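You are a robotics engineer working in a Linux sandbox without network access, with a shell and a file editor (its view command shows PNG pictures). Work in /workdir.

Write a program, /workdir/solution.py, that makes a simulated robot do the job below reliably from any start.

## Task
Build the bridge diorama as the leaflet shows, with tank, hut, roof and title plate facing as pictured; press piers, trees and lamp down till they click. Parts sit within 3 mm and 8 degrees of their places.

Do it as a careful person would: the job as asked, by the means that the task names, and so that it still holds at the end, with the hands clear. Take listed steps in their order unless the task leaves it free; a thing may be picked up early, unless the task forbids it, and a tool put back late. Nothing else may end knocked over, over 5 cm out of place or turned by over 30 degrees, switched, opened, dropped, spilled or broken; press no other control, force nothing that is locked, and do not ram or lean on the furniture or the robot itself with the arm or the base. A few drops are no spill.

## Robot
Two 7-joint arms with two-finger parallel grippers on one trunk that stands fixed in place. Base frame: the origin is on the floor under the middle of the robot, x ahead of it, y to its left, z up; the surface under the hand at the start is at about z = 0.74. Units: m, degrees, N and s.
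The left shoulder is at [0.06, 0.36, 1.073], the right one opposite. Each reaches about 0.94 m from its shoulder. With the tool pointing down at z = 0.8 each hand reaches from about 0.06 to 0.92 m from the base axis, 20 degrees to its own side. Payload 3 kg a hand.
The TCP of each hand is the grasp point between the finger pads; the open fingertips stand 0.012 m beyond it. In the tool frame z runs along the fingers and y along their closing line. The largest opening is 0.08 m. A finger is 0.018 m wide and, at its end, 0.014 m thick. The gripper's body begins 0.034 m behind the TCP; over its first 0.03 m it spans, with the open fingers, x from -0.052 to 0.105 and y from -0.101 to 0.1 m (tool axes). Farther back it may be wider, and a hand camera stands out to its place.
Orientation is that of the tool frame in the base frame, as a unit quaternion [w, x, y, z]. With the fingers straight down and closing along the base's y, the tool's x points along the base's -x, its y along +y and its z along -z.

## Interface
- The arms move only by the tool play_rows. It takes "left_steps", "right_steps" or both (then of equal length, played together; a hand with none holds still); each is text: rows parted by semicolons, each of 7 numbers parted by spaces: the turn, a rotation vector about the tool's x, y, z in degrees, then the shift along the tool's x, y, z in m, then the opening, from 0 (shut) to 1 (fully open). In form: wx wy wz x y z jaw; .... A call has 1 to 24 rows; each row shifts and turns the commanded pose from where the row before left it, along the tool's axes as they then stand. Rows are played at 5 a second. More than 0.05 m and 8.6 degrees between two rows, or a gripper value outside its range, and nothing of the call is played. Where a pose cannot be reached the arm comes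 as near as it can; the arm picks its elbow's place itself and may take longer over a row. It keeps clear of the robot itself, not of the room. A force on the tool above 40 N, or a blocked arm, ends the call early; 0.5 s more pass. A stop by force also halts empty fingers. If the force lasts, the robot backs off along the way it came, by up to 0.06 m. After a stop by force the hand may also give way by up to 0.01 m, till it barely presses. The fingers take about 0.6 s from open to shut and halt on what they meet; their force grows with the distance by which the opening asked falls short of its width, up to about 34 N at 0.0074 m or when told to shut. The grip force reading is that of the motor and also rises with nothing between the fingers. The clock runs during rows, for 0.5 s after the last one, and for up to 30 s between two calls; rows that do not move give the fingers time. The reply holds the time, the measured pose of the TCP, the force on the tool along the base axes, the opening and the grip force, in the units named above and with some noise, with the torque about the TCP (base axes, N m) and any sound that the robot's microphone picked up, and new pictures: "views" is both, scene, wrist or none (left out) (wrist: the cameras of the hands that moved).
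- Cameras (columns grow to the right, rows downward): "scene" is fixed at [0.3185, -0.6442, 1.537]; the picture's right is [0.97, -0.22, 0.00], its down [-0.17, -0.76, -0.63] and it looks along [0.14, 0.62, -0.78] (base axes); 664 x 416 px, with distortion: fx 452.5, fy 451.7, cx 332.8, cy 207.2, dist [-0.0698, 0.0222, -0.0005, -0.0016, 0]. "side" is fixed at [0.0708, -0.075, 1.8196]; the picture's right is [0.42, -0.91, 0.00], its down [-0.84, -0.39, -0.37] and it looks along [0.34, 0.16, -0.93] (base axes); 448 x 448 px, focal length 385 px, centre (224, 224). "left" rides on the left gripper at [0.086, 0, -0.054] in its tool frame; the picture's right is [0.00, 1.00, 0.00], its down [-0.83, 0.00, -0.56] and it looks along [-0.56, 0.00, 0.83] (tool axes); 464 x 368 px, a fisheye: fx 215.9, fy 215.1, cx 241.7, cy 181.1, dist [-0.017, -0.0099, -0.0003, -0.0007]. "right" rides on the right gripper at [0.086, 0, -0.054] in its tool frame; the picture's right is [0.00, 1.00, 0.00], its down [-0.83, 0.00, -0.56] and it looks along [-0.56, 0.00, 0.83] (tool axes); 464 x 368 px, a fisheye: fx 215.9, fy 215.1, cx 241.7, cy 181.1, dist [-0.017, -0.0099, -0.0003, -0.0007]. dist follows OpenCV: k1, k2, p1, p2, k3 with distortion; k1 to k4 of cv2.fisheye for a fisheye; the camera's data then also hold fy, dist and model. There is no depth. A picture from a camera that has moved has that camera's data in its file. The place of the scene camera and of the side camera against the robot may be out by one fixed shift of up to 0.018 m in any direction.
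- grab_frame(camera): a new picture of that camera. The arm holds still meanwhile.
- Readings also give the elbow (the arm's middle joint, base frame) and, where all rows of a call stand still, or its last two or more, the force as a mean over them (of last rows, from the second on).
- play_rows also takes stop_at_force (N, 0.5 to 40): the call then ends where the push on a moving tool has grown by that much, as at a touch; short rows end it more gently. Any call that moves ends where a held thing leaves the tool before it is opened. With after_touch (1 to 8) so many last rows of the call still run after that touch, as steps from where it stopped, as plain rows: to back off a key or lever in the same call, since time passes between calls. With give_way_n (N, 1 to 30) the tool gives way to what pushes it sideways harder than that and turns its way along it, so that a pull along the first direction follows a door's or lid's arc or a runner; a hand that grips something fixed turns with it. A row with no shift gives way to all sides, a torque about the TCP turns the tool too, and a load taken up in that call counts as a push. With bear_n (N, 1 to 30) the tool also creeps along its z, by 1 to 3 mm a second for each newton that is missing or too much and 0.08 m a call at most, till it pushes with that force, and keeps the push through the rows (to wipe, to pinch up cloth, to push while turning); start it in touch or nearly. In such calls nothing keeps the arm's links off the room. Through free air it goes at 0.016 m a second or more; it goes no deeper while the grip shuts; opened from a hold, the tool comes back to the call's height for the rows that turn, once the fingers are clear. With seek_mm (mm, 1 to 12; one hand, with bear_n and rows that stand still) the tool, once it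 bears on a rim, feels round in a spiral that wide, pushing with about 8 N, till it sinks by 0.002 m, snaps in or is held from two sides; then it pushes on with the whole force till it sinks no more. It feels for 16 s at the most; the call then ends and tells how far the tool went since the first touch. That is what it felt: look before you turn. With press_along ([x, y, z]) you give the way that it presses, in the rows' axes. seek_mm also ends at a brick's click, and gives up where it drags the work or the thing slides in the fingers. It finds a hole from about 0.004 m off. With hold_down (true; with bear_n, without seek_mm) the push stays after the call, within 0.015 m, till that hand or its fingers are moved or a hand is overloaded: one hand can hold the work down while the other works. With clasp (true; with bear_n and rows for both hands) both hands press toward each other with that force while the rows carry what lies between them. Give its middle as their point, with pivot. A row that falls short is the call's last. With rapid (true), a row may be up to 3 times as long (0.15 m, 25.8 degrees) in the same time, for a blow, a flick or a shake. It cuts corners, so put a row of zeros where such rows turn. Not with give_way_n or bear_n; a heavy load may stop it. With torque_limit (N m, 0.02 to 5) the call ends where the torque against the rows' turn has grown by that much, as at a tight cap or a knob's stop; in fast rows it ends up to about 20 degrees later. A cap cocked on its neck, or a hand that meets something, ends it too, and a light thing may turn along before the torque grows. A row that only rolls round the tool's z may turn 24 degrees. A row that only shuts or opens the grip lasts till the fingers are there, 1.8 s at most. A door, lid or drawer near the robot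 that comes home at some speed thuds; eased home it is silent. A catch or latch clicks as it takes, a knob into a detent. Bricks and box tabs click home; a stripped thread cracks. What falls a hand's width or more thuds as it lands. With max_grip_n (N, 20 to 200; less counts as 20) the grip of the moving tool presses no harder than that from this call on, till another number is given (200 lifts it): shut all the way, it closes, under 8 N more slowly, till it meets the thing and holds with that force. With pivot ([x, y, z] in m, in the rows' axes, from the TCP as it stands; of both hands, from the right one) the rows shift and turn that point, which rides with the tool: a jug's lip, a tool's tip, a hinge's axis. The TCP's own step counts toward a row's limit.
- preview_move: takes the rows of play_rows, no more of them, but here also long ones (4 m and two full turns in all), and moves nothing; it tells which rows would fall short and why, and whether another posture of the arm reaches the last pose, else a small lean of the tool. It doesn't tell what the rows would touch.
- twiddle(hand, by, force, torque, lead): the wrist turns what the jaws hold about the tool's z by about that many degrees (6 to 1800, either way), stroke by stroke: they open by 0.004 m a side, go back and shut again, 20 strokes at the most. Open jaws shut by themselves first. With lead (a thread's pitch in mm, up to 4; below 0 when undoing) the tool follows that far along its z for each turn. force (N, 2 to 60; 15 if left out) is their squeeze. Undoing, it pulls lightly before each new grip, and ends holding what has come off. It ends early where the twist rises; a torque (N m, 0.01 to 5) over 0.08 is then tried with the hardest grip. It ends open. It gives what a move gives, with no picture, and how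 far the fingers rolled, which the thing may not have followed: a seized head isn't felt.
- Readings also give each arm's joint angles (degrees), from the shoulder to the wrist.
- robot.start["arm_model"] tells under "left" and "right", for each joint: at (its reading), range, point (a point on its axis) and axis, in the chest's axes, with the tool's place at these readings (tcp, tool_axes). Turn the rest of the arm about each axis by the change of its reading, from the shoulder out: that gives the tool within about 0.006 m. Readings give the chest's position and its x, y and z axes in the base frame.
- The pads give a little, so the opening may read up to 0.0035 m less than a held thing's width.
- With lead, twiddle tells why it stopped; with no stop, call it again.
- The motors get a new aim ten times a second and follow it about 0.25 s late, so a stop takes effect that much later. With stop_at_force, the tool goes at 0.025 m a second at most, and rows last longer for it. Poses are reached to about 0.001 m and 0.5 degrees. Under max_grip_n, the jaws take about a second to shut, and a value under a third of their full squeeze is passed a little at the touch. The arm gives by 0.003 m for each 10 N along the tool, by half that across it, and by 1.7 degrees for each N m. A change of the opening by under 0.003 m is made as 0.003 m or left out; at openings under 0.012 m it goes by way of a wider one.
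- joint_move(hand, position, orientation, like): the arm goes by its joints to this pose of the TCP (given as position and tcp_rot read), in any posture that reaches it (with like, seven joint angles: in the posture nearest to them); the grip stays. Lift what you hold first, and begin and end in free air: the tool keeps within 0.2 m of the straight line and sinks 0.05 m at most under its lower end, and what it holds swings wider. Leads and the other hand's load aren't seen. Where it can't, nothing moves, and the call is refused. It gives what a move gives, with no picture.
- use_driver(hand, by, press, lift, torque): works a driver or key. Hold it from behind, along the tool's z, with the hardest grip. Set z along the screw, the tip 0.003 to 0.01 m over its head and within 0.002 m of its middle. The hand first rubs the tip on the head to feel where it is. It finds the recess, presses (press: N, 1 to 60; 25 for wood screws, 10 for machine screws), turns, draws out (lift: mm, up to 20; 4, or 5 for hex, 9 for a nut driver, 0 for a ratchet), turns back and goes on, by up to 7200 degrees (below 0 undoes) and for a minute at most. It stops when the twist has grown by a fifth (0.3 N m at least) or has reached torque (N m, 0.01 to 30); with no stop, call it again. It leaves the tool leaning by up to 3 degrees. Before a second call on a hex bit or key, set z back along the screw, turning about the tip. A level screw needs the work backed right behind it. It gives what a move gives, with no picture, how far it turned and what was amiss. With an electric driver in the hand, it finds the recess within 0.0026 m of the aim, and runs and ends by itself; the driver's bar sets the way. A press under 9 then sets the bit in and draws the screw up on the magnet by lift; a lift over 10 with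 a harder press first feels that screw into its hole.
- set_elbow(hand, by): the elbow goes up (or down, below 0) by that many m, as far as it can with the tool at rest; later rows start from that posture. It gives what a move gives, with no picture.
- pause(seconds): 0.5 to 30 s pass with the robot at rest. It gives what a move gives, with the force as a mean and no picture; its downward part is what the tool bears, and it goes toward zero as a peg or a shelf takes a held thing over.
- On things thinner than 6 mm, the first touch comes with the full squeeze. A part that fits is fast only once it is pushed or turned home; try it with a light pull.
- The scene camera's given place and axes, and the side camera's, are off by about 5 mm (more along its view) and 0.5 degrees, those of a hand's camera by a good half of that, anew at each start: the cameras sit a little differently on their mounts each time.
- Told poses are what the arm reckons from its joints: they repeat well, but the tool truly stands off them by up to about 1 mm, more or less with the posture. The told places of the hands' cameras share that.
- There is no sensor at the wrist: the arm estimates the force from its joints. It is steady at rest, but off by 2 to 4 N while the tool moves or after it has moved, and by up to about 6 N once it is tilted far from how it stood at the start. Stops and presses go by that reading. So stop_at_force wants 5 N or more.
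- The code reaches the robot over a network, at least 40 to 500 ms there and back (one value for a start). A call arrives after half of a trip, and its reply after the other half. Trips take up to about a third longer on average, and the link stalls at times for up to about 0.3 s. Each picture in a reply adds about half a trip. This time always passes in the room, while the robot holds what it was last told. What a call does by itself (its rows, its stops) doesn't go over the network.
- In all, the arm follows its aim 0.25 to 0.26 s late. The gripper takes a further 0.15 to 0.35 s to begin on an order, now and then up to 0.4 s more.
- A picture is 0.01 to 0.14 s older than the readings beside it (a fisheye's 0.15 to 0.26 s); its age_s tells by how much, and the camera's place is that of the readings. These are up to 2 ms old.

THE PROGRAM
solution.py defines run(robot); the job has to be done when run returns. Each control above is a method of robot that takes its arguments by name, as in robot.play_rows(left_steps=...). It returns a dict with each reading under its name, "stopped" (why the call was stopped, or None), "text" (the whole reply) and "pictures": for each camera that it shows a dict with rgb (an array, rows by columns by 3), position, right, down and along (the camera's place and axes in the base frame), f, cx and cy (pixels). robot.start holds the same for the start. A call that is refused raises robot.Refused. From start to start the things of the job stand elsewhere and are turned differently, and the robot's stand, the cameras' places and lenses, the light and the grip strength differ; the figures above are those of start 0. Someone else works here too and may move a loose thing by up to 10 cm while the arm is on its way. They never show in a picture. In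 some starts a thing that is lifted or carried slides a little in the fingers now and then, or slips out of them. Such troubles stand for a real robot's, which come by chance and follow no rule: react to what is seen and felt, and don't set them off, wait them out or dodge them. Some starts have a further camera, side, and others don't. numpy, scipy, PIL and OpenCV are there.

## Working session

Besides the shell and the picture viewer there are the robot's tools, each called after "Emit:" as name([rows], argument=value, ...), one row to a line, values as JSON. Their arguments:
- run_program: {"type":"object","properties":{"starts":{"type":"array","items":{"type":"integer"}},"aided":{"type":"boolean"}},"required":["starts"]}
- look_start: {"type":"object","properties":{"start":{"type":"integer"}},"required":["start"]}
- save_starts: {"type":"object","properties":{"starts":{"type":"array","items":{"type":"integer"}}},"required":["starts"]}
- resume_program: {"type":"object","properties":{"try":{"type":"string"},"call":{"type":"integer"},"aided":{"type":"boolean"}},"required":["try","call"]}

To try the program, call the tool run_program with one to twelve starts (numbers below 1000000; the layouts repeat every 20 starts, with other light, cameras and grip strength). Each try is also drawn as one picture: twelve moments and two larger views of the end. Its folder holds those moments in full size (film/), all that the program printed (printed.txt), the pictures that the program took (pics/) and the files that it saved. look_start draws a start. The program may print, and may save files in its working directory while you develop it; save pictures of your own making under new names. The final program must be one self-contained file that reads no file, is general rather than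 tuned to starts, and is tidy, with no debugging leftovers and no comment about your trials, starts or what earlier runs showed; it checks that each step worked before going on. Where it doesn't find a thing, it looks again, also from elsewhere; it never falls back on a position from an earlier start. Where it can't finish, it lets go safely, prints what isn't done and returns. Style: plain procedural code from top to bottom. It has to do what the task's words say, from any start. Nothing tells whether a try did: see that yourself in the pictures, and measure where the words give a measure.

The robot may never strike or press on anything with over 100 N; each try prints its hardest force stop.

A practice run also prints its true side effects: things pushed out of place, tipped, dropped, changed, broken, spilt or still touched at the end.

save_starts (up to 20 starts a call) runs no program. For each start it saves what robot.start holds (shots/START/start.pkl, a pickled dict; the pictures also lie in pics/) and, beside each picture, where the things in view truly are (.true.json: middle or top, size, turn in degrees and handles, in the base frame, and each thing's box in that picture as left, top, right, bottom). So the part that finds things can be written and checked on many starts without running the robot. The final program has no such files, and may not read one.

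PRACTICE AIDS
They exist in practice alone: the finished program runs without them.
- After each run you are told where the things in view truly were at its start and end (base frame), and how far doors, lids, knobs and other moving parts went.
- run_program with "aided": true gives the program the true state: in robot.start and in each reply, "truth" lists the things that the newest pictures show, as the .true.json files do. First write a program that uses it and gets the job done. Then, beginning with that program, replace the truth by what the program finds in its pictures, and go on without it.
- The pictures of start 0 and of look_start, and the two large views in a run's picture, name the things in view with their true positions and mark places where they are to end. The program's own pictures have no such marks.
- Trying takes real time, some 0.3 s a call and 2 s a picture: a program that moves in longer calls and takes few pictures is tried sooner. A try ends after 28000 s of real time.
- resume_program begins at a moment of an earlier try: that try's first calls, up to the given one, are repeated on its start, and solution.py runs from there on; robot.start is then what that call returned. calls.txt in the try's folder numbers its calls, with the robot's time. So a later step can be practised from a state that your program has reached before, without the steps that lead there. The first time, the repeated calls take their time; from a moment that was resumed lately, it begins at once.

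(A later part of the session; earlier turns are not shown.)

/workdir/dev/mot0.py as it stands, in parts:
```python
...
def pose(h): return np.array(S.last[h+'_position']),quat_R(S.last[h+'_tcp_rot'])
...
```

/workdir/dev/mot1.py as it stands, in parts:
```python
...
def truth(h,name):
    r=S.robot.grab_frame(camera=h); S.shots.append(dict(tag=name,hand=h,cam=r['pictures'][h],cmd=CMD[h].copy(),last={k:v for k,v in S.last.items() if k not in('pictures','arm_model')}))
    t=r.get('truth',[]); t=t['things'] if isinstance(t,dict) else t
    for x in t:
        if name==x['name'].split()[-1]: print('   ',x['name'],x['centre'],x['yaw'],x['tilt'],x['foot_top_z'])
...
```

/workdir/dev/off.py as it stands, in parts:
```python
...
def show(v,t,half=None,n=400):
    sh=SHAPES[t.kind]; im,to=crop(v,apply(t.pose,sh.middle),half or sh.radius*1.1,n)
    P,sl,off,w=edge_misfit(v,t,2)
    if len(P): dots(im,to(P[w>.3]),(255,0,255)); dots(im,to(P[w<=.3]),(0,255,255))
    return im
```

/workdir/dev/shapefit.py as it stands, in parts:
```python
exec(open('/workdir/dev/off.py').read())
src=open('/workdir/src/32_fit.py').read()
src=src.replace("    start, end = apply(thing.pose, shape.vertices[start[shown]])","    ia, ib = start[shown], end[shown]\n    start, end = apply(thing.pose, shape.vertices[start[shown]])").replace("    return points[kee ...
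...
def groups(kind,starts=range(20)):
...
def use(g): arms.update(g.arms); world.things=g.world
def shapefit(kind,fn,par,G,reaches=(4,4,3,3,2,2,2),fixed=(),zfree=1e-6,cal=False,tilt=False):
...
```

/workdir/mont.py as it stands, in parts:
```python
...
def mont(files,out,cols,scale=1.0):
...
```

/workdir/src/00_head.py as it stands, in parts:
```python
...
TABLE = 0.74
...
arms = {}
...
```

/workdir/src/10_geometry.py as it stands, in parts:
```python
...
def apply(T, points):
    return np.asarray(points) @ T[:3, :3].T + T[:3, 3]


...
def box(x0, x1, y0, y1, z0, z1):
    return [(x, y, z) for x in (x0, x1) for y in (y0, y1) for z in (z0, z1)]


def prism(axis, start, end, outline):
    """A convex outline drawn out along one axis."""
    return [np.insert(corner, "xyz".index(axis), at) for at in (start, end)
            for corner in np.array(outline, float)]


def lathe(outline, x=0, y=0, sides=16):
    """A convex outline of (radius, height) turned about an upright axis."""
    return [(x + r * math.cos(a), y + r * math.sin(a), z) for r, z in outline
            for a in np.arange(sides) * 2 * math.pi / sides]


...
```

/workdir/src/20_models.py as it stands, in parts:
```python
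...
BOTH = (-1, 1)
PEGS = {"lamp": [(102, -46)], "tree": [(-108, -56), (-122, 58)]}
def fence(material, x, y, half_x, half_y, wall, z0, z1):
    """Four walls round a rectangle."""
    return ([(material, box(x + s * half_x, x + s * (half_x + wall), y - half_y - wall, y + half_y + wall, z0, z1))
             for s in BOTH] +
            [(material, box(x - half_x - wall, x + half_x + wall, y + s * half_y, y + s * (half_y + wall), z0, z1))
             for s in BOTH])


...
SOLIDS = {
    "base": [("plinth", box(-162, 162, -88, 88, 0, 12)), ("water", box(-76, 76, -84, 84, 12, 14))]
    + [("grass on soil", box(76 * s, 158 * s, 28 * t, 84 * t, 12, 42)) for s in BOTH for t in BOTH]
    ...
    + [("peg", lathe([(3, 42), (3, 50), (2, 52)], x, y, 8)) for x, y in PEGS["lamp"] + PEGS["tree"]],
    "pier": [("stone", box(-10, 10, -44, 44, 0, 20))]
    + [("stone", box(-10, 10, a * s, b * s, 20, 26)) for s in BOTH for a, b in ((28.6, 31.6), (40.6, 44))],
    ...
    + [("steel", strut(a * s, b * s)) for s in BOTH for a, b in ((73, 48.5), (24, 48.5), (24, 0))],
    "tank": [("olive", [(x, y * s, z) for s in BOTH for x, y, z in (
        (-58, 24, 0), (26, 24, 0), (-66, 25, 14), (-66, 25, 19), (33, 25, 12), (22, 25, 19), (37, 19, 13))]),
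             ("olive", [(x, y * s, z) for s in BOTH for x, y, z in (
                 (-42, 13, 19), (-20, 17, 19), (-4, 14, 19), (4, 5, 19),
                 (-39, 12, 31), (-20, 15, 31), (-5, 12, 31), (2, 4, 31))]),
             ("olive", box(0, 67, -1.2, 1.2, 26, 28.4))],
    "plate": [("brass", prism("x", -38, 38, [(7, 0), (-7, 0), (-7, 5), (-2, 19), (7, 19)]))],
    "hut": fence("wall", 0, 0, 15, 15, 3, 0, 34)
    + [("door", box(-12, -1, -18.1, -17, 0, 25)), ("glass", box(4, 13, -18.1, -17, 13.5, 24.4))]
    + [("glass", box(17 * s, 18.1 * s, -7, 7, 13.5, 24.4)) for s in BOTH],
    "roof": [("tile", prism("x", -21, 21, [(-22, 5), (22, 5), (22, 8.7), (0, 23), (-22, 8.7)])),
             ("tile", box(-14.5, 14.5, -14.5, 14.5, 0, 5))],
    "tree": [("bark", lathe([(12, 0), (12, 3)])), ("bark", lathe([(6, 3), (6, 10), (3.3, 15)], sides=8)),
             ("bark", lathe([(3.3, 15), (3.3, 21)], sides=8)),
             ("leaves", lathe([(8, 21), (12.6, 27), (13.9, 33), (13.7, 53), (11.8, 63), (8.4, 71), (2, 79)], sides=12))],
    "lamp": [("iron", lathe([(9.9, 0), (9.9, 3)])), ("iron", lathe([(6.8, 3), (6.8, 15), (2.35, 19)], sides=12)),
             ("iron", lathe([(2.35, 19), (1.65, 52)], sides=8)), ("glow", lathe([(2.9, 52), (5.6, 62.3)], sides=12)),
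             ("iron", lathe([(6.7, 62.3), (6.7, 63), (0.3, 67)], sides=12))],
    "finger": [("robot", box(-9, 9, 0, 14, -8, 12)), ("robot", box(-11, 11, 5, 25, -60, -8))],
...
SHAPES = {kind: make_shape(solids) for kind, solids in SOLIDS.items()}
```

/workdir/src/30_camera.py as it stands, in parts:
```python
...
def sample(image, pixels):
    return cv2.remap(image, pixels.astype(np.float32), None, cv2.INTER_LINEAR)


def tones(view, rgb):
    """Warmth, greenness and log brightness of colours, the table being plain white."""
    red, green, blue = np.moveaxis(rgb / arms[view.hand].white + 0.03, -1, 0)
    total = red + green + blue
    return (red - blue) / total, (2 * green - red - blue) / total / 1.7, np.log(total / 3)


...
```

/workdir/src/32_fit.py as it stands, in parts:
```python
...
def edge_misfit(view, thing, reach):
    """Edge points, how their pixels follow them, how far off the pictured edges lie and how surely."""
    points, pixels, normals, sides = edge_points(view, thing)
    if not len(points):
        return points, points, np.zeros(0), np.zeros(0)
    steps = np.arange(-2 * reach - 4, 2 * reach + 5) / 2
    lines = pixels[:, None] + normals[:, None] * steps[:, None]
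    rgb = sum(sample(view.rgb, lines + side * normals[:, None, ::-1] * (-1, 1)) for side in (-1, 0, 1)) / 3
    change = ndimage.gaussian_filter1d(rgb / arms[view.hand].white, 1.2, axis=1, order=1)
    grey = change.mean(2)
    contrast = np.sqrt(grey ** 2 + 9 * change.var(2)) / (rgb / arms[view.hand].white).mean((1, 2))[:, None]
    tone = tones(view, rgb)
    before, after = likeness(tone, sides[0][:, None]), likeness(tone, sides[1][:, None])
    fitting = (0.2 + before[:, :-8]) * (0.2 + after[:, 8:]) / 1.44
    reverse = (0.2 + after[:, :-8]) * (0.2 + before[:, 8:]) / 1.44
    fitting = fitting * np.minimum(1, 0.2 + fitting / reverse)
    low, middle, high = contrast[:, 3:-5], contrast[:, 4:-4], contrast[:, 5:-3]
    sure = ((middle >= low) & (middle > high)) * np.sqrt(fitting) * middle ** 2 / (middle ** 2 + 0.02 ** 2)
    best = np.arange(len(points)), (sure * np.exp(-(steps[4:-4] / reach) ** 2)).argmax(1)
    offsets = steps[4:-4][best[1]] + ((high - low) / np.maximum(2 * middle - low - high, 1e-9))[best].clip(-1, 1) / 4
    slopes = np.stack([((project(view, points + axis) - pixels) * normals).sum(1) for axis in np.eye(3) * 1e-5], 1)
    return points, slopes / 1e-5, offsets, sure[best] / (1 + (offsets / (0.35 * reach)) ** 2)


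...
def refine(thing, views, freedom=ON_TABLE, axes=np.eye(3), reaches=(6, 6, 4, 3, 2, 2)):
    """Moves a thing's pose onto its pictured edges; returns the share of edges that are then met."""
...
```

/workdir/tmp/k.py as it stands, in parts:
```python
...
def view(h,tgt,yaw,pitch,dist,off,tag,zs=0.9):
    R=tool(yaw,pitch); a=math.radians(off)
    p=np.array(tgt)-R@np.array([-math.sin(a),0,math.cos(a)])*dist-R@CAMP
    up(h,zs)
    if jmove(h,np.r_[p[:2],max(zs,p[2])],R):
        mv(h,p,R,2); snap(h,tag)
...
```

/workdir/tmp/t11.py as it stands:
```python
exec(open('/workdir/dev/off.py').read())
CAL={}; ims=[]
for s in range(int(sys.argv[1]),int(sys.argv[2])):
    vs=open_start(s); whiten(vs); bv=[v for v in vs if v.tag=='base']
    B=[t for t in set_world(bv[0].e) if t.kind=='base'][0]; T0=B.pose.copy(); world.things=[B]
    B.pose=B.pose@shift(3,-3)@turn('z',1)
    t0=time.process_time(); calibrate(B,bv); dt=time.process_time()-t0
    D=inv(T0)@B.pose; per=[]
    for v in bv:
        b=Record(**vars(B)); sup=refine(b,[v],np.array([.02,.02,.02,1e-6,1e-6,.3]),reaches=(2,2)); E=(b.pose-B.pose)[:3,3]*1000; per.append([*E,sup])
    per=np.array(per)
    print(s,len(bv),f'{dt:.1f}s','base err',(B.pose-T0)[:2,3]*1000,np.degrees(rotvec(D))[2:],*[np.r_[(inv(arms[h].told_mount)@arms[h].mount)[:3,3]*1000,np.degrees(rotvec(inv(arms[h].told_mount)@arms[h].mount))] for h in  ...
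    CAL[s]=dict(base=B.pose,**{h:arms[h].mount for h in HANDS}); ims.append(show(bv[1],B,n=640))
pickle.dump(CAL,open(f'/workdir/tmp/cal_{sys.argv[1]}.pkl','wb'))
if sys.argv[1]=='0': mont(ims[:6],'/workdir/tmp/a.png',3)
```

```bash
cd /workdir && export OMP_NUM_THREADS=1 OPENBLAS_NUM_THREADS=1 && python3 - <<'EOF'
s=open('src/20_models.py').read()
a=s.index('    "base": ['); b=s.index('    "pier": [')
s=s[:a]+'''    "base": [("plinth", box(-162, 162, -88, 88, 0, 11.3)), ("water", box(-76, 76, -84, 84, 11, 13))]
    + [("grass on soil", box(76 * s, 158 * s, 28 * t, 84 * t, 11, 41.5)) for s in BOTH for t in BOTH]
    + [("road on soil", box(76 * s, 158 * s, -28, 28, 11, 41.5)) for s in BOTH]
    + fence("stone", -40, 0, 10.3, 44.3, 3.5, 13, 18) + fence("stone", 40, 0, 10.3, 44.3, 3.5, 13, 18)
    + fence("plinth", 0, -72, 38, 7.2, 3, 13, 16.5)
    + [("stone", box(105.6, 134.4, 42.6, 71.4, 41, 46.6))]
    + [("peg", lathe([(3, 41), (3, 49), (2, 51)], x, y, 8)) for x, y in PEGS["lamp"] + PEGS["tree"]],
'''+s[b:]
s=s.replace('box(-12, -1, -18.1, -17, 0, 25)','box(-12, -1, -18.1, -17, 0, 26)').replace('13.5, 24.4','14, 25')
open('src/20_models.py','w').write(s)
EOF
python3 tmp/t11.py 0 10 > tmp/o1.txt & python3 tmp/t11.py 10 20 > tmp/o2.txt; wait
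cat > tmp/t12.py <<'EOF'
exec(open('/workdir/dev/shapefit.py').read())
def tank(p):
    return [("olive", [(x, y * s, z) for s in BOTH for x, y, z in (
        (p['a0'], p['aw'], 0), (p['a1'], p['aw'], 0), (p['r0'], p['w'], p['rz']), (p['r1'], p['tw'], p['t']), (p['f0'], p['w'], p['fz']), (p['f1'], p['tw'], p['t']), (p['n'], p['nw'], p['nz']))]),
             ("olive", [(x, y * s, z) for s in BOTH for x, y, z in (
                 (p['b0'], p['c0'], 18), (p['b1'], p['c1'], 18), (p['b2'], p['c2'], 18), (p['b3'], p['c3'], 18),
                 (p['d0'], p['e0'], p['T']), (p['d1'], p['e1'], p['T']), (p['d2'], p['e2'], p['T']), (p['d3'], p['e3'], p['T']))]),
             ("olive", prism('y',-p['g'],p['g'],[(0,p['g0']-p['g']),(0,p['g0']+p['g']),(67,p['g1']-p['g']),(67,p['g1']+p['g'])]))]
p=dict(a0=-56,a1=24,aw=24,r0=-65,r1=-65,rz=12,w=25,tw=24,t=19,f0=32,fz=12,f1=22,n=37,nw=19,nz=13,b0=-42,b1=-22,b2=-6,b3=4,c0=13,c1=17,c2=15,c3=5,d0=-39,d1=-22,d2=-7,d3=2,e0=12,e1=15,e2=13,e3=4,T=31,g=1.2,g0=27,g1=27)
G=groups('tank'); shapefit('tank',tank,p,G,reaches=(6,6,5,5,4,4,4,3,3,3,2,2,2))
ims=[]
for g in G[:6]:
    use(g); ims+=[show(v,g.thing,n=480) for v in g.views]
mont(ims,'/workdir/tmp/a.png',4)
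EOF
cat > tmp/t13.py <<'EOF'
exec(open('/workdir/dev/shapefit.py').read())
ims=[]
def tree(p): return [("bark", lathe([(p['f'], 0), (p['f'], p['fh'])])), ("bark", lathe([(p['s'], 2), (p['s'], p['sh']), (p['k'], p['kh'])], sides=8)),("bark", lathe([(p['k'], 10), (p['k'], 22)], sides=8)),
  ("leaves", lathe([(p['r0'], p['z0']), (p['r1'], 27), (p['r2'], 35), (p['r3'], 53), (p['r4'], 63), (p['r5'], 71), (p['r6'], 79)], sides=12))]
G=groups('tree'); shapefit('tree',tree,dict(f=12,fh=3,s=6,sh=10,k=3.3,kh=15,r0=8,z0=21,r1=12.6,r2=13.9,r3=13.7,r4=11.8,r5=8.4,r6=2),G)
for g in G[:4]: use(g); ims+=[show(v,g.thing,n=320) for v in g.views]
def lamp(p): return [("iron", lathe([(p['f'], 0), (p['f'], p['fh'])])), ("iron", lathe([(p['s'], 2), (p['s'], p['sh']), (p['k'], p['kh'])], sides=12)),("iron", lathe([(p['k'], 10), (p['k2'], 54)], sides=8)), ("glow", lathe([(p['g0'], p['gz']), (p['g1'], p['cz'])], sides=12)),("iron", lathe([(p['c'], p['cz']), (p['c'], p['cz']+.7), (0.3, 67)], sides=12))]
G=groups('lamp'); shapefit('lamp',lamp,dict(f=9.9,fh=3,s=6.8,sh=15,k=2.35,kh=19,k2=1.65,g0=2.9,gz=52,g1=5.6,cz=62.3,c=6.7),G)
for g in G[:2]: use(g); ims+=[show(v,g.thing,n=320) for v in g.views]
def roof(p): return [("tile", prism("x", -p['l'], p['l'], [(-p['w'], p['a']), (p['w'], p['a']), (p['w'], p['b']), (0, p['t']), (-p['w'], p['b'])])),("tile", box(-14.5, 14.5, -14.5, 14.5, 0, 8))]
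G=groups('roof'); shapefit('roof',roof,dict(l=21,w=22,a=6,b=8.7,t=23),G)
for g in G[:3]: use(g); ims+=[show(v,g.thing,n=320) for v in g.views]
for k in ('truss','deck','pier','plate','hut'):
    G=groups(k); E=[]
    for g in G:
        use(g); refine(g.thing,g.views); sup=refine(g.thing,g.views,np.array([.02,.02,.02,1e-6,1e-6,.3]),reaches=(3,2,2,2)); E.append([*(apply(g.thing.pose,SHAPES[k].middle)-g.thing.truth['centre'])*1000,(g.thing.pose[2,3]-TABLE)*1000,sup])
    print(k,np.mean(E,0),np.std(E,0))
    for g in G[:3 if k in('truss','pier') else 2]: use(g); ims+=[show(g.views[0],g.thing,n=320)]
mont(ims,'/workdir/tmp/b.png',6)
EOF
python3 tmp/t12.py > tmp/o1.txt 2>&1 & python3 tmp/t13.py > tmp/o2.txt 2>&1; wait; cat tmp/o1.txt tmp/o2.txt
```

```text
tank {'a0': -55.34, 'a1': 23.66, 'aw': 23.58, 'r0': -66.41, 'r1': -64.33, 'rz': 13.59, 'w': 24.88, 'tw': 25.09, 't': 18.95, 'f0': 29.63, 'fz': 15.59, 'f1': 16.64, 'n': 36.99, 'nw': 17.46, 'nz': 13.8, 'b0': -38.6, 'b1': -23.12, 'b2': -5.87, 'b3': 3.25, 'c0': 12.03, 'c1': 18.73, 'c2': 16.34, 'c3': 3.87, 'd0': -39.05, 'd1': -21.07, 'd2': -3.37, 'd3': 6.16, 'e0': 11.03, 'e1': 16.29, 'e2': 15.32, 'e3': 5.53, 'T': 32.21, 'g': 1.04, 'g0': 27.49, 'g1': 27.95} sup 0.472 err mean [-0.09  0.12 -0.89] sd [0.46 0.6  0.  ]
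tree {'f': 11.89, 'fh': 2.97, 's': 6.16, 'sh': 9.77, 'k': 3.49, 'kh': 14.31, 'r0': 7.98, 'z0': 20.96, 'r1': 12.94, 'r2': 13.73, 'r3': 13.9, 'r4': 11.66, 'r5': 8.52, 'r6': 2.19} sup 0.63 err mean [-0.34 -0.22  0.  ] sd [0.52 0.7  0.  ]
lamp {'f': 9.77, 'fh': 3.05, 's': 6.87, 'sh': 14.71, 'k': 2.61, 'kh': 18.72, 'k2': 1.73, 'g0': 2.81, 'gz': 51.8, 'g1': 5.28, 'cz': 61.94, 'c': 6.95} sup 0.581 err mean [-0.41 -0.21 -0.  ] sd [0.54 0.53 0.  ]
roof {'l': 20.87, 'w': 22.28, 'a': 7.66, 'b': 9.38, 't': 23.25} sup 0.426 err mean [-0.25 -0.19  0.63] sd [0.39 0.88 0.  ]
truss [-0.05 -0.05 -0.81 -0.81  0.39] [0.7  0.68 0.54 0.54 0.06]
deck [-0.07 -0.21 -0.58 -1.08  0.45] [0.45 0.57 0.38 0.38 0.08]
pier [-0.23 -0.   -0.58  9.42  0.59] [0.55 0.52 0.26 0.26 0.06]
plate [-0.33 -0.25  0.23 -0.27  0.47] [0.5  0.73 0.36 0.36 0.06]
hut [-0.09 -0.15  0.13  0.13  0.6 ] [0.74 0.62 0.22 0.22 0.06]
```

View /workdir/tmp/a.png

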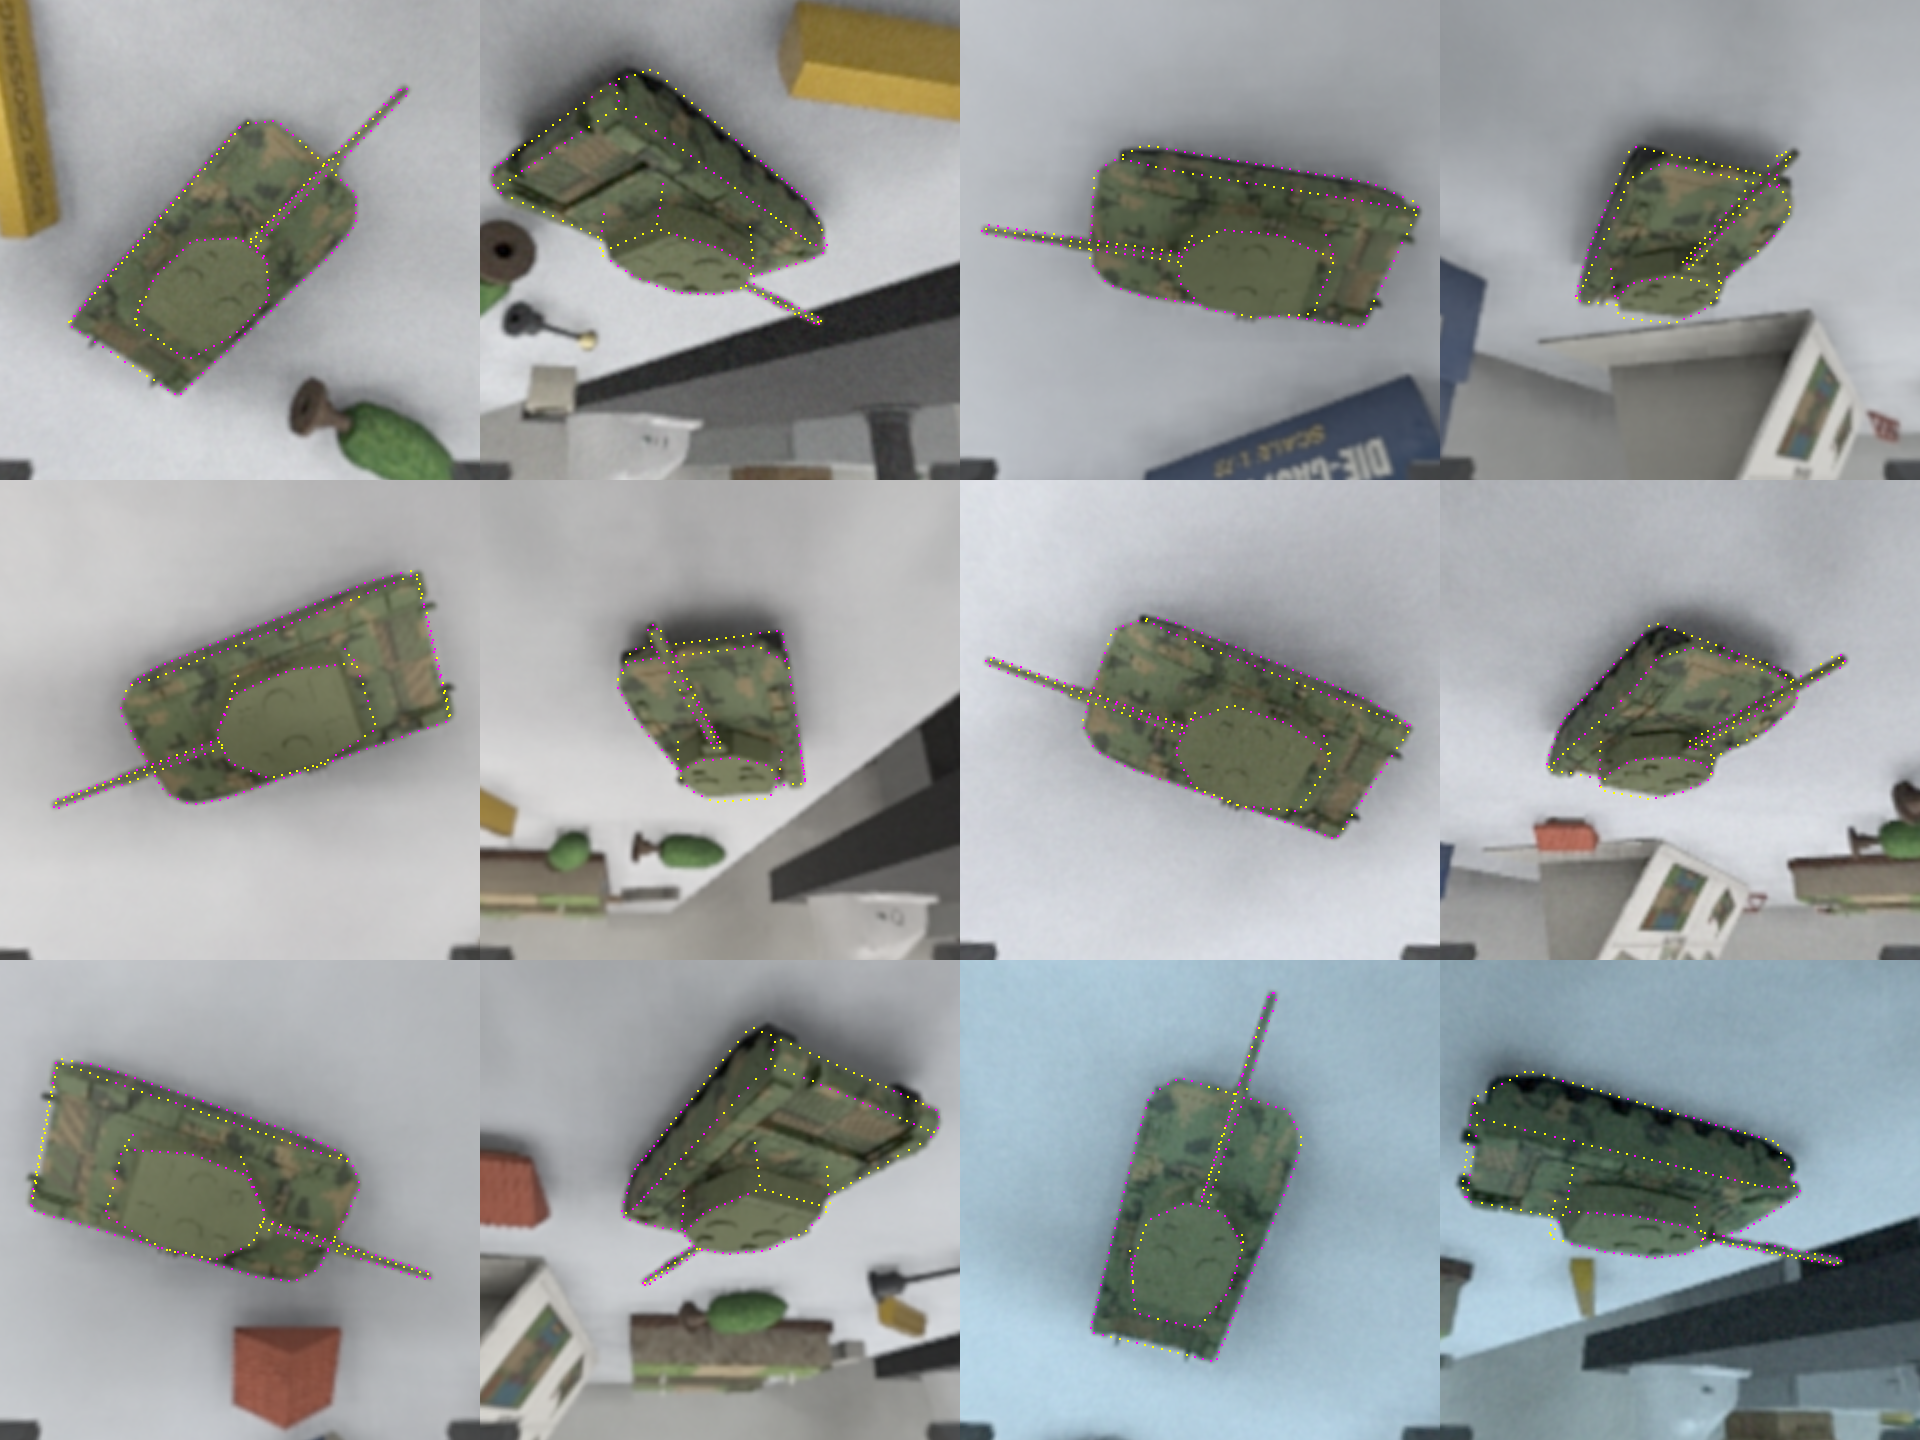

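View /workdir/tmp/b.png

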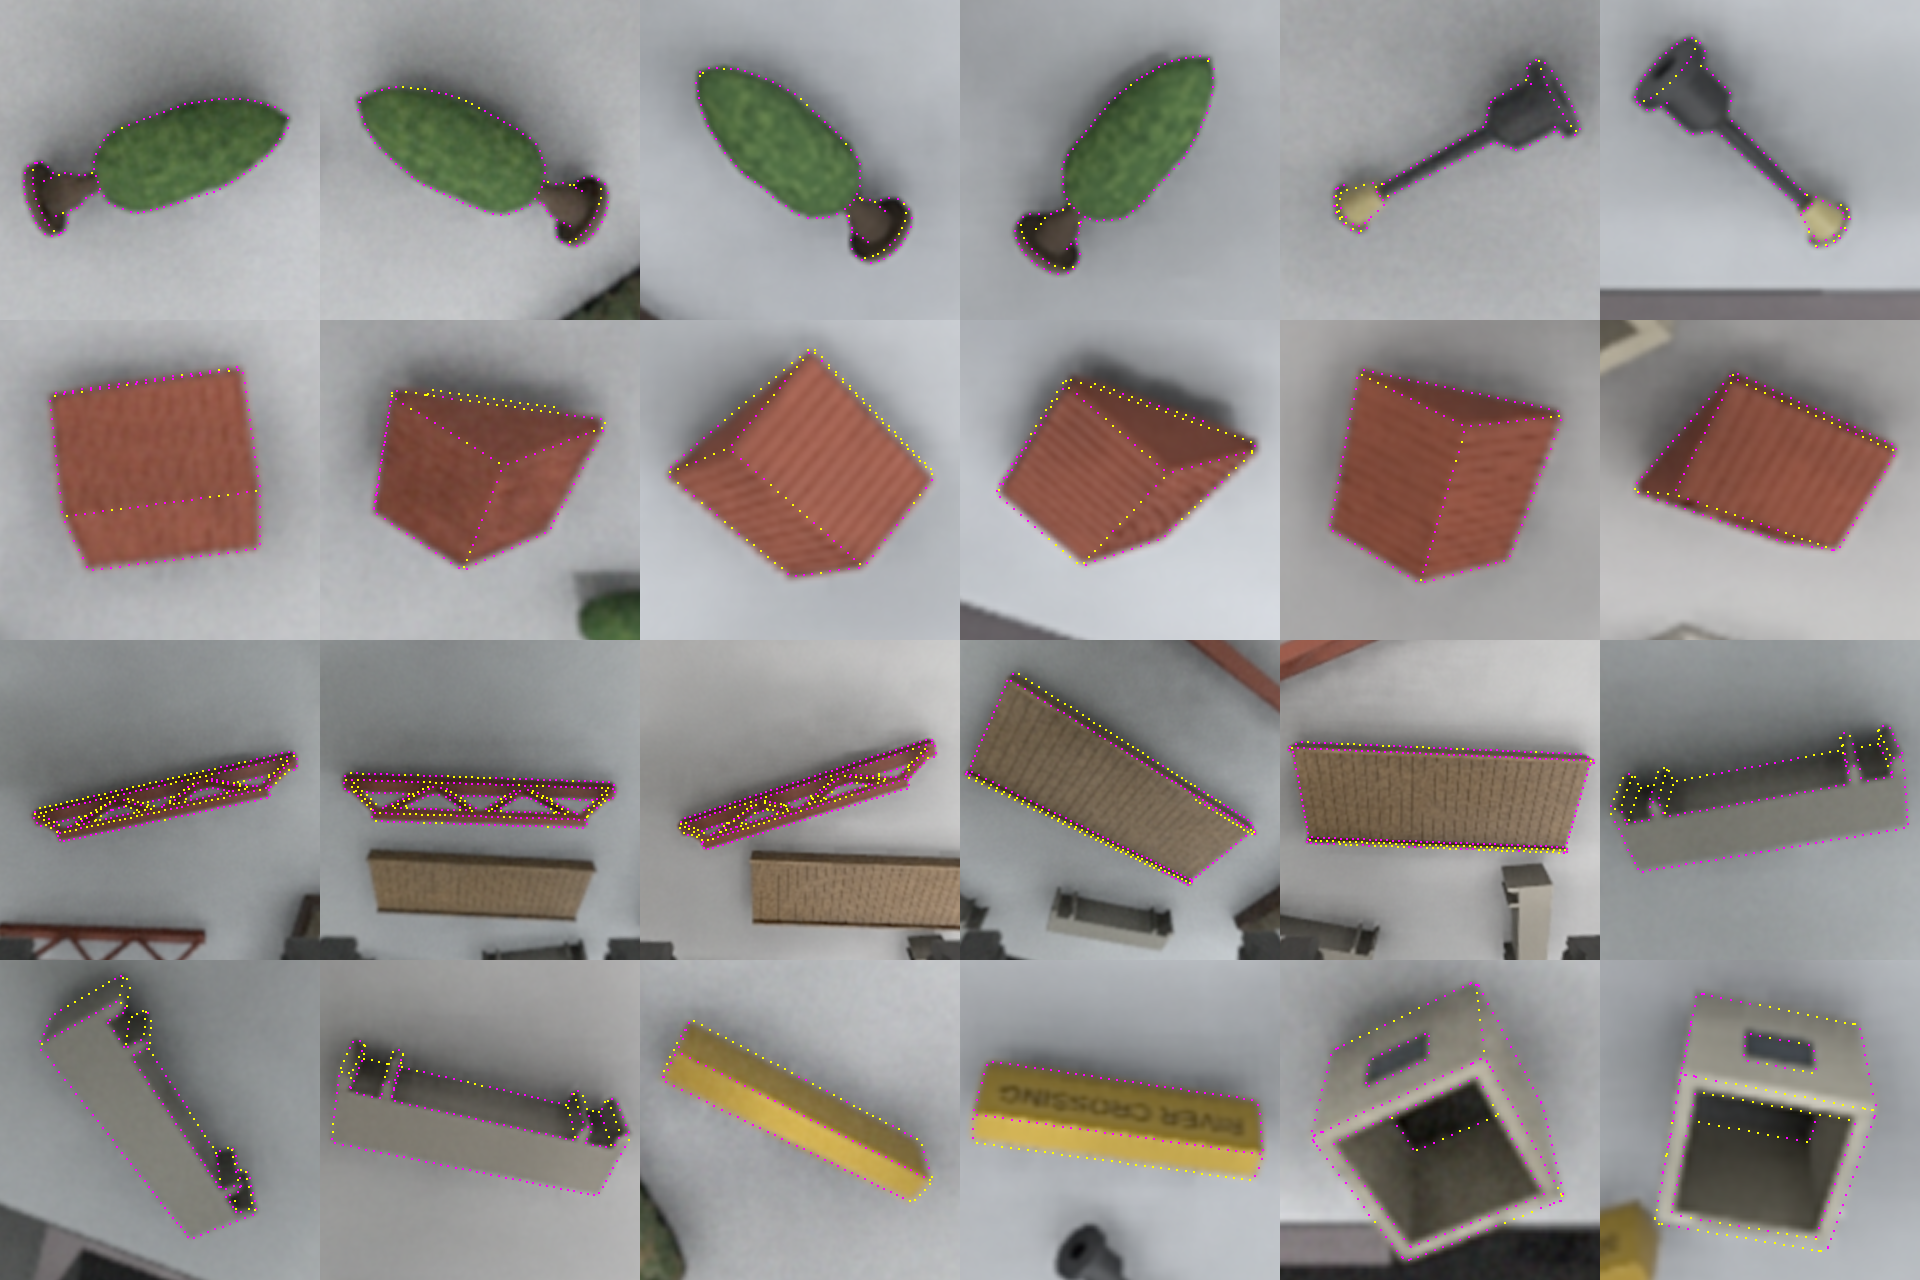

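```bash
cd /workdir && export OMP_NUM_THREADS=1 OPENBLAS_NUM_THREADS=1 && python3 - <<'EOF'
s=open('src/20_models.py').read()
a=s.index('    "tank": ['); b=s.index('    "plate": [')
s=s[:a]+'''    "tank": [("olive", [(x, y * s, z) for s in BOTH for x, y, z in (
                 (-55, 23.6, 0), (23.7, 23.6, 0), (-66.4, 25, 13.6), (-64.3, 25, 19), (29.6, 25, 15.6),
                 (16.6, 25, 19), (37, 17.5, 13.8))]),
             ("olive", [(x, y * s, z) for s in BOTH for x, y, z in (
                 (-37.5, 13, 18), (-22, 18.5, 18), (-4, 17, 18), (5.5, 5.5, 18),
                 (-36.5, 11.5, 32.2), (-21, 16.3, 32.2), (-3.4, 15.3, 32.2), (5.5, 5.5, 32.2))]),
             ("olive", box(0, 67, -1.05, 1.05, 26.7, 28.8))],
'''+s[b:]
s=s.replace('''prism("x", -21, 21, [(-22, 5), (22, 5), (22, 8.7), (0, 23), (-22, 8.7)])),
             ("tile", box(-14.5, 14.5, -14.5, 14.5, 0, 5))''','''prism("x", -21, 21, [(-22.2, 7.5), (22.2, 7.5), (22.2, 9.3), (0, 23.2), (-22.2, 9.3)])),
             ("tile", box(-14.5, 14.5, -14.5, 14.5, 0, 7.5))''')
s=s.replace('(12.6, 27), (13.9, 33), (13.7, 53), (11.8, 63), (8.4, 71), (2, 79)','(12.9, 27), (13.8, 35), (13.8, 53), (11.7, 63), (8.5, 71), (2.2, 79)')
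s=s.replace('(2.35, 19)','(2.5, 19)').replace('(1.65, 52)','(1.75, 52)').replace('(5.6, 62.3)','(5.3, 62)').replace('[(6.7, 62.3), (6.7, 63), (0.3, 67)]','[(6.9, 62), (6.9, 62.7), (0.3, 67)]')
open('src/20_models.py','w').write(s)
EOF
cat > tmp/t13.py <<'EOF'
exec(open('/workdir/dev/shapefit.py').read())
for k in sys.argv[1:]:
  G=groups(k)
  for g in G: use(g); refine(g.thing,g.views); g.T=g.thing.pose
  for ex in (0.5,1,1.5,2.2):
    exec(src.replace("change = ndimage.gaussian_filter1d(rgb / arms[view.hand].white,",f"change = ndimage.gaussian_filter1d((rgb/rgb.mean((1,2),keepdims=True))**{ex}*rgb.mean((1,2),keepdims=True)/{ex} / arms[view.hand].white,"))
    E=[]
    for g in G:
        use(g); g.thing.pose=g.T; sup=refine(g.thing,g.views[:1],np.array([.02,.02,.02,1e-6,1e-6,.3]),reaches=(3,2,2,2)); E.append([*(apply(g.thing.pose,SHAPES[k].middle)-g.thing.truth['centre'])[:2]*1000,(g.thing.pose[2,3]-g.T[2,3])*1000,sup])
    print(k,ex,np.mean(E,0),np.std(E,0))
EOF
python3 tmp/t13.py deck truss pier > tmp/o1.txt 2>&1 & python3 tmp/t13.py hut roof plate tank tree > tmp/o2.txt 2>&1; wait; cat tmp/o1.txt tmp/o2.txt
```

```text
deck 0.5 [-0.01 -0.14 -1.27  0.42] [0.52 0.63 0.62 0.07]
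deck 1 [-0.07 -0.21 -1.08  0.45] [0.45 0.57 0.38 0.08]
deck 1.5 [-0.1  -0.25 -0.76  0.48] [0.42 0.54 0.32 0.09]
deck 2.2 [-0.12 -0.29 -0.34  0.5 ] [0.41 0.53 0.36 0.09]
truss 0.5 [-0.12  0.04 -1.47  0.33] [0.84 0.73 0.67 0.06]
truss 1 [-0.04 -0.04 -0.84  0.39] [0.71 0.66 0.54 0.06]
truss 1.5 [-0.01 -0.11 -0.11  0.47] [0.62 0.61 0.4  0.05]
truss 2.2 [-0.06 -0.19  0.84  0.5 ] [0.69 0.62 0.58 0.04]
pier 0.5 [-0.25  0.   -0.68  0.58] [0.55 0.52 0.28 0.06]
pier 1 [-0.23 -0.   -0.58  0.59] [0.55 0.52 0.25 0.06]
pier 1.5 [-0.22 -0.02 -0.48  0.58] [0.56 0.52 0.25 0.06]
pier 2.2 [-0.2  -0.04 -0.35  0.55] [0.58 0.51 0.27 0.06]
hut 0.5 [-0.45 -0.09 -0.73  0.6 ] [0.76 0.67 0.36 0.06]
hut 1 [-0.29 -0.12 -0.35  0.64] [0.72 0.65 0.26 0.05]
hut 1.5 [-0.15 -0.14 -0.02  0.64] [0.7  0.64 0.24 0.05]
hut 2.2 [ 0.03 -0.18  0.38  0.61] [0.72 0.65 0.28 0.04]
roof 0.5 [-0.73 -0.   -1.55  0.39] [0.91 0.91 0.53 0.05]
roof 1 [-0.44 -0.13 -0.48  0.46] [0.66 0.77 0.39 0.06]
roof 1.5 [-0.19 -0.25  0.49  0.54] [0.55 0.76 0.29 0.06]
roof 2.2 [-0.01 -0.39  1.44  0.57] [0.61 0.84 0.43 0.06]
plate 0.5 [-1.05  0.16 -2.5   0.54] [0.6  1.01 0.44 0.05]
plate 1 [-0.99  0.05 -1.79  0.54] [0.54 0.93 0.39 0.05]
plate 1.5 [-0.69 -0.06 -0.84  0.6 ] [0.45 0.9  0.52 0.05]
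plate 2.2 [-0.24 -0.23  0.37  0.65] [0.56 0.81 0.52 0.07]
tank 0.5 [ 0.14  0.21 -0.74  0.54] [0.54 0.49 0.54 0.04]
tank 1 [-0.09  0.19 -0.12  0.56] [0.53 0.54 0.49 0.04]
tank 1.5 [-0.29  0.17  0.39  0.57] [0.52 0.57 0.47 0.04]
tank 2.2 [-0.53  0.15  0.99  0.56] [0.52 0.65 0.47 0.04]
tree 0.5 [-0.88 -0.26 -1.12  0.57] [0.6  0.81 0.59 0.06]
tree 1 [-0.33 -0.25  0.05  0.63] [0.52 0.73 0.42 0.04]
tree 1.5 [ 0.11 -0.26  0.96  0.62] [0.52 0.82 0.36 0.04]
tree 2.2 [ 0.55 -0.28  1.89  0.58] [0.57 1.   0.38 0.04]
```

```bash
cd /workdir && export OMP_NUM_THREADS=1 OPENBLAS_NUM_THREADS=1 && python3 - <<'EOF'
s=open('src/32_fit.py').read()
a=s.index('    change = ndimage'); b=s.index('    tone = tones(view, rgb)')
s=s[:a]+'''    light = (rgb / arms[view.hand].white) ** 1.8
    change = ndimage.gaussian_filter1d(light / light.mean((1, 2), keepdims=True), 1.2, axis=1, order=1)
    contrast = np.sqrt(change.mean(2) ** 2 + 9 * change.var(2))
'''+s[b:]
s=s.replace("middle ** 2 + 0.02 ** 2","middle ** 2 + 0.033 ** 2").replace("rgb = sum(sample(view.rgb, lines","rgb = 1 + sum(sample(view.rgb, lines")
open('src/32_fit.py','w').write(s)
EOF
python3 tmp/t11.py 0 10 > tmp/o1.txt & python3 tmp/t11.py 10 20 > tmp/o2.txt; wait
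cat > tmp/t12.py <<'EOF'
exec(open('/workdir/dev/shapefit.py').read())
def base(p):
    return ([("plinth", box(-162, 162, -88, 88, 0, p['pl'])), ("water", box(-p['bx'], p['bx'], -p['wy'], p['wy'], 10, p['wt']))]
    + [("grass on soil", box(p['bx'] * s, p['ox'] * s, p['rd'] * t, p['by'] * t, 10, p['bt'])) for s in BOTH for t in BOTH]
    + [("road on soil", box(p['bx'] * s, p['ox'] * s, -p['rd'], p['rd'], 10, p['bt'])) for s in BOTH]
    + fence("stone", -p['px'], 0, p['sx'], p['sy'], p['sw'], 12, p['st']) + fence("stone", p['px'], 0, p['sx'], p['sy'], p['sw'], 12, p['st'])
    + fence("plinth", p['qx0'], p['qy0'], p['qx'], p['qy'], p['qw'], 12, p['qt'])
    + [("stone", box(p['hx']-p['hw'], p['hx']+p['hw'], p['hy']-p['hw'], p['hy']+p['hw'], 40, p['ht']))]
    + [("peg", lathe([(3, 40), (3, 49), (2, 51)], x, y, 8)) for x, y in ((p['lx'],p['ly']),(p['ax'],p['ay']),(p['cx'],p['cy']))])
G=groups('base')
p=dict(pl=12,bx=76,wy=84,wt=13,ox=158,rd=28,by=84,bt=41.5,px=40,sx=10.45,sy=44.45,sw=3,st=18,qx0=0,qy0=-72,qx=38.6,qy=7.4,qw=2.2,qt=17,hx=120,hy=57,hw=14.6,ht=46.6,lx=102,ly=-46,ax=-108,ay=-56,cx=-122,cy=58)
shapefit('base',base,p,G,reaches=(3,2,2,2,2,2),cal=True)
def tank(p):
    return [("olive", [(x, y * s, z) for s in BOTH for x, y, z in (
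        (p['a0'], p['aw'], 0), (p['a1'], p['aw'], 0), (p['r0'], p['w'], p['rz']), (p['r1'], p['tw'], p['t']), (p['f0'], p['w'], p['fz']), (p['f1'], p['tw'], p['t']), (p['n'], p['nw'], p['nz']))]),
             ("olive", [(x, y * s, z) for s in BOTH for x, y, z in (
                 (p['b0'], p['c0'], 18), (p['b1'], p['c1'], 18), (p['b2'], p['c2'], 18), (p['b3'], p['c3'], 18),
                 (p['d0'], p['e0'], p['T']), (p['d1'], p['e1'], p['T']), (p['d2'], p['e2'], p['T']), (p['d3'], p['e3'], p['T']))]),
             ("olive", prism('y',-p['g'],p['g'],[(0,p['g0']-p['g']),(0,p['g0']+p['g']),(67,p['g1']-p['g']),(67,p['g1']+p['g'])]))]
p=dict(a0=-55,a1=24,aw=24,r0=-66,r1=-64.3,rz=13.6,w=25,tw=25,t=19,f0=29.6,fz=15.6,f1=16.6,n=37,nw=17.5,nz=13.8,b0=-37,b1=-22,b2=-4,b3=5,c0=13,c1=18.5,c2=17,c3=5.5,d0=-35,d1=-21,d2=-3.4,d3=5.5,e0=12,e1=16.3,e2=15.3,e3=5.5,T=32,g=1.2,g0=27.7,g1=27.7)
G=groups('tank'); shapefit('tank',tank,p,G,reaches=(4,3,3,3,2,2,2))
EOF
cat > tmp/t13.py <<'EOF'
exec(open('/workdir/dev/shapefit.py').read())
def tree(p): return [("bark", lathe([(p['f'], 0), (p['f'], p['fh'])])), ("bark", lathe([(p['s'], 2), (p['s'], p['sh']), (p['k'], p['kh'])], sides=8)),("bark", lathe([(p['k'], 10), (p['k'], 22)], sides=8)),
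  ("leaves", lathe([(p['r0'], p['z0']), (p['r1'], 27), (p['r2'], 35), (p['r3'], 53), (p['r4'], 63), (p['r5'], 71), (p['r6'], 79)], sides=12))]
G=groups('tree'); shapefit('tree',tree,dict(f=12,fh=3,s=6,sh=10,k=3.3,kh=15,r0=8,z0=21,r1=12.6,r2=13.9,r3=13.7,r4=11.8,r5=8.4,r6=2),G)
def lamp(p): return [("iron", lathe([(p['f'], 0), (p['f'], p['fh'])])), ("iron", lathe([(p['s'], 2), (p['s'], p['sh']), (p['k'], p['kh'])], sides=12)),("iron", lathe([(p['k'], 10), (p['k2'], 54)], sides=8)), ("glow", lathe([(p['g0'], p['gz']), (p['g1'], p['cz'])], sides=12)),("iron", lathe([(p['c'], p['cz']), (p['c'], p['cz']+.7), (0.3, 67)], sides=12))]
G=groups('lamp'); shapefit('lamp',lamp,dict(f=9.9,fh=3,s=6.8,sh=15,k=2.35,kh=19,k2=1.65,g0=2.9,gz=52,g1=5.6,cz=62.3,c=6.7),G)
def roof(p): return [("tile", prism("x", -p['l'], p['l'], [(-p['w'], p['a']), (p['w'], p['a']), (p['w'], p['b']), (0, p['t']), (-p['w'], p['b'])])),("tile", box(-14.5, 14.5, -14.5, 14.5, 0, 8))]
G=groups('roof'); shapefit('roof',roof,dict(l=21,w=22,a=6,b=8.7,t=23),G)
def plate(p): return [("brass", prism("x", -p['l'], p['l'], [(p['w'], 0), (-p['w'], 0), (-p['w'], p['a']), (p['b'], p['t']), (p['w'], p['t'])]))]
shapefit('plate',plate,dict(l=38,w=7,a=5,b=-2,t=19),groups('plate'))
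def deck(p): return [("wood", box(-p['l'], p['l'], -p['w'], p['w'], 0, p['h']))] + [("wood", box(-p['l'], p['l'], p['k'] * s, p['w'] * s, 4, p['t'])) for s in BOTH]
shapefit('deck',deck,dict(l=75,w=28,h=8,k=26,t=11),groups('deck'))
def pier(p): return [("stone", box(-10, 10, -p['l'], p['l'], 0, p['h']))]+ [("stone", box(-p['x'], p['x'], a * s, b * s, 18, p['t'])) for s in BOTH for a, b in ((p['a'], p['b']), (p['c'], p['l']))]
shapefit('pier',pier,dict(x=10,l=44,h=20,t=26,a=28.6,b=31.6,c=40.6),groups('pier'))
def truss(p):
    st=lambda x0,x1: prism("y", -p['sy'], p['sy'], [(x0 - p['sx'], 5), (x0 + p['sx'], 5), (x1 + p['sx'], 31), (x1 - p['sx'], 31)])
    return [("steel", box(-p['l'], p['l'], -p['w'], p['w'], 0, p['h'])), ("steel", box(-p['L'], p['L'], -p['W'], p['W'], p['a'], p['t']))]+ [("steel", st(a * s, b * s)) for s in BOTH for a, b in ((p['x0'], p['x1']), (p['x2'], p['x1']), (p['x2'], 0))]
shapefit('truss',truss,dict(l=75,w=4,h=7,L=52,W=2.5,a=29.5,t=34,sx=1.5,sy=1.9,x0=73,x1=48.5,x2=24),groups('truss'))
EOF
python3 tmp/t12.py > tmp/o1.txt 2>&1 & python3 tmp/t13.py > tmp/o2.txt 2>&1; wait; cat tmp/o1.txt tmp/o2.txt
```

```text
base {'pl': 9.33, 'bx': 76.12, 'wy': 83.79, 'wt': 10.25, 'ox': 157.65, 'rd': 27.65, 'by': 83.91, 'bt': 39.85, 'px': 39.93, 'sx': 10.38, 'sy': 44.32, 'sw': 3.27, 'st': 16.43, 'qx0': -0.02, 'qy0': -71.94, 'qx': 37.33, 'qy': 6.59, 'qw': 4.27, 'qt': 14.59, 'hx': 120.03, 'hy': 56.92, 'hw': 13.76, 'ht': 44.61, 'lx': 102.28, 'ly': -46.25, 'ax': -108.16, 'ay': -56.11, 'cx': -121.95, 'cy': 57.81} sup 0.486 err mean [-0.01 -0.02  0.5 ] sd [0.34 0.36 0.  ]
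tank {'a0': -55.29, 'a1': 24.43, 'aw': 23.81, 'r0': -66.27, 'r1': -64.25, 'rz': 13.21, 'w': 24.51, 'tw': 25.22, 't': 19.17, 'f0': 29.94, 'fz': 16.4, 'f1': 15.47, 'n': 37.16, 'nw': 17.55, 'nz': 13.86, 'b0': -38.09, 'b1': -22.87, 'b2': -5.77, 'b3': 4.65, 'c0': 13.63, 'c1': 19.43, 'c2': 17.95, 'c3': 4.35, 'd0': -33.95, 'd1': -21.01, 'd2': -3.37, 'd3': 6.12, 'e0': 12.63, 'e1': 16.14, 'e2': 15.19, 'e3': 5.41, 'T': 32.25, 'g': 1.13, 'g0': 27.67, 'g1': 27.85} sup 0.501 err mean [-0.19  0.15 -0.88] sd [0.48 0.56 0.  ]
tree {'f': 12.21, 'fh': 3.08, 's': 6.25, 'sh': 10.17, 'k': 3.73, 'kh': 14.32, 'r0': 8.38, 'z0': 21.05, 'r1': 13.22, 'r2': 13.96, 'r3': 14.14, 'r4': 11.91, 'r5': 8.76, 'r6': 2.46} sup 0.63 err mean [-0.24 -0.27  0.  ] sd [0.54 0.66 0.  ]
lamp {'f': 10.07, 'fh': 3.13, 's': 7.09, 'sh': 14.95, 'k': 2.83, 'kh': 18.79, 'k2': 1.95, 'g0': 2.97, 'gz': 52.01, 'g1': 5.06, 'cz': 61.8, 'c': 7.28} sup 0.578 err mean [-0.35 -0.23  0.  ] sd [0.57 0.5  0.  ]
roof {'l': 20.97, 'w': 22.24, 'a': 7.27, 'b': 10.02, 't': 23.21} sup 0.525 err mean [-0.3  -0.24  0.6 ] sd [0.42 0.85 0.  ]
plate {'l': 37.97, 'w': 6.95, 'a': 5.94, 'b': -2.08, 't': 18.56} sup 0.585 err mean [-0.37 -0.25  0.28] sd [0.56 0.62 0.  ]
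deck {'l': 74.89, 'w': 28.05, 'h': 7.73, 'k': 23.77, 't': 9.97} sup 0.597 err mean [-0.27 -0.13 -0.01] sd [0.54 0.61 0.  ]
pier {'x': 10.1, 'l': 43.82, 'h': 19.46, 't': 25.9, 'a': 28.68, 'b': 31.09, 'c': 40.82} sup 0.618 err mean [-0.04 -0.01 -0.  ] sd [0.67 0.55 0.  ]
truss {'l': 75.27, 'w': 4.12, 'h': 7.21, 'L': 52.2, 'W': 2.54, 'a': 28.9, 't': 33.38, 'sx': 1.56, 'sy': 2.07, 'x0': 74.26, 'x1': 48.93, 'x2': 24.39} sup 0.526 err mean [-0.11  0.04 -0.31] sd [0.62 0.63 0.  ]
```

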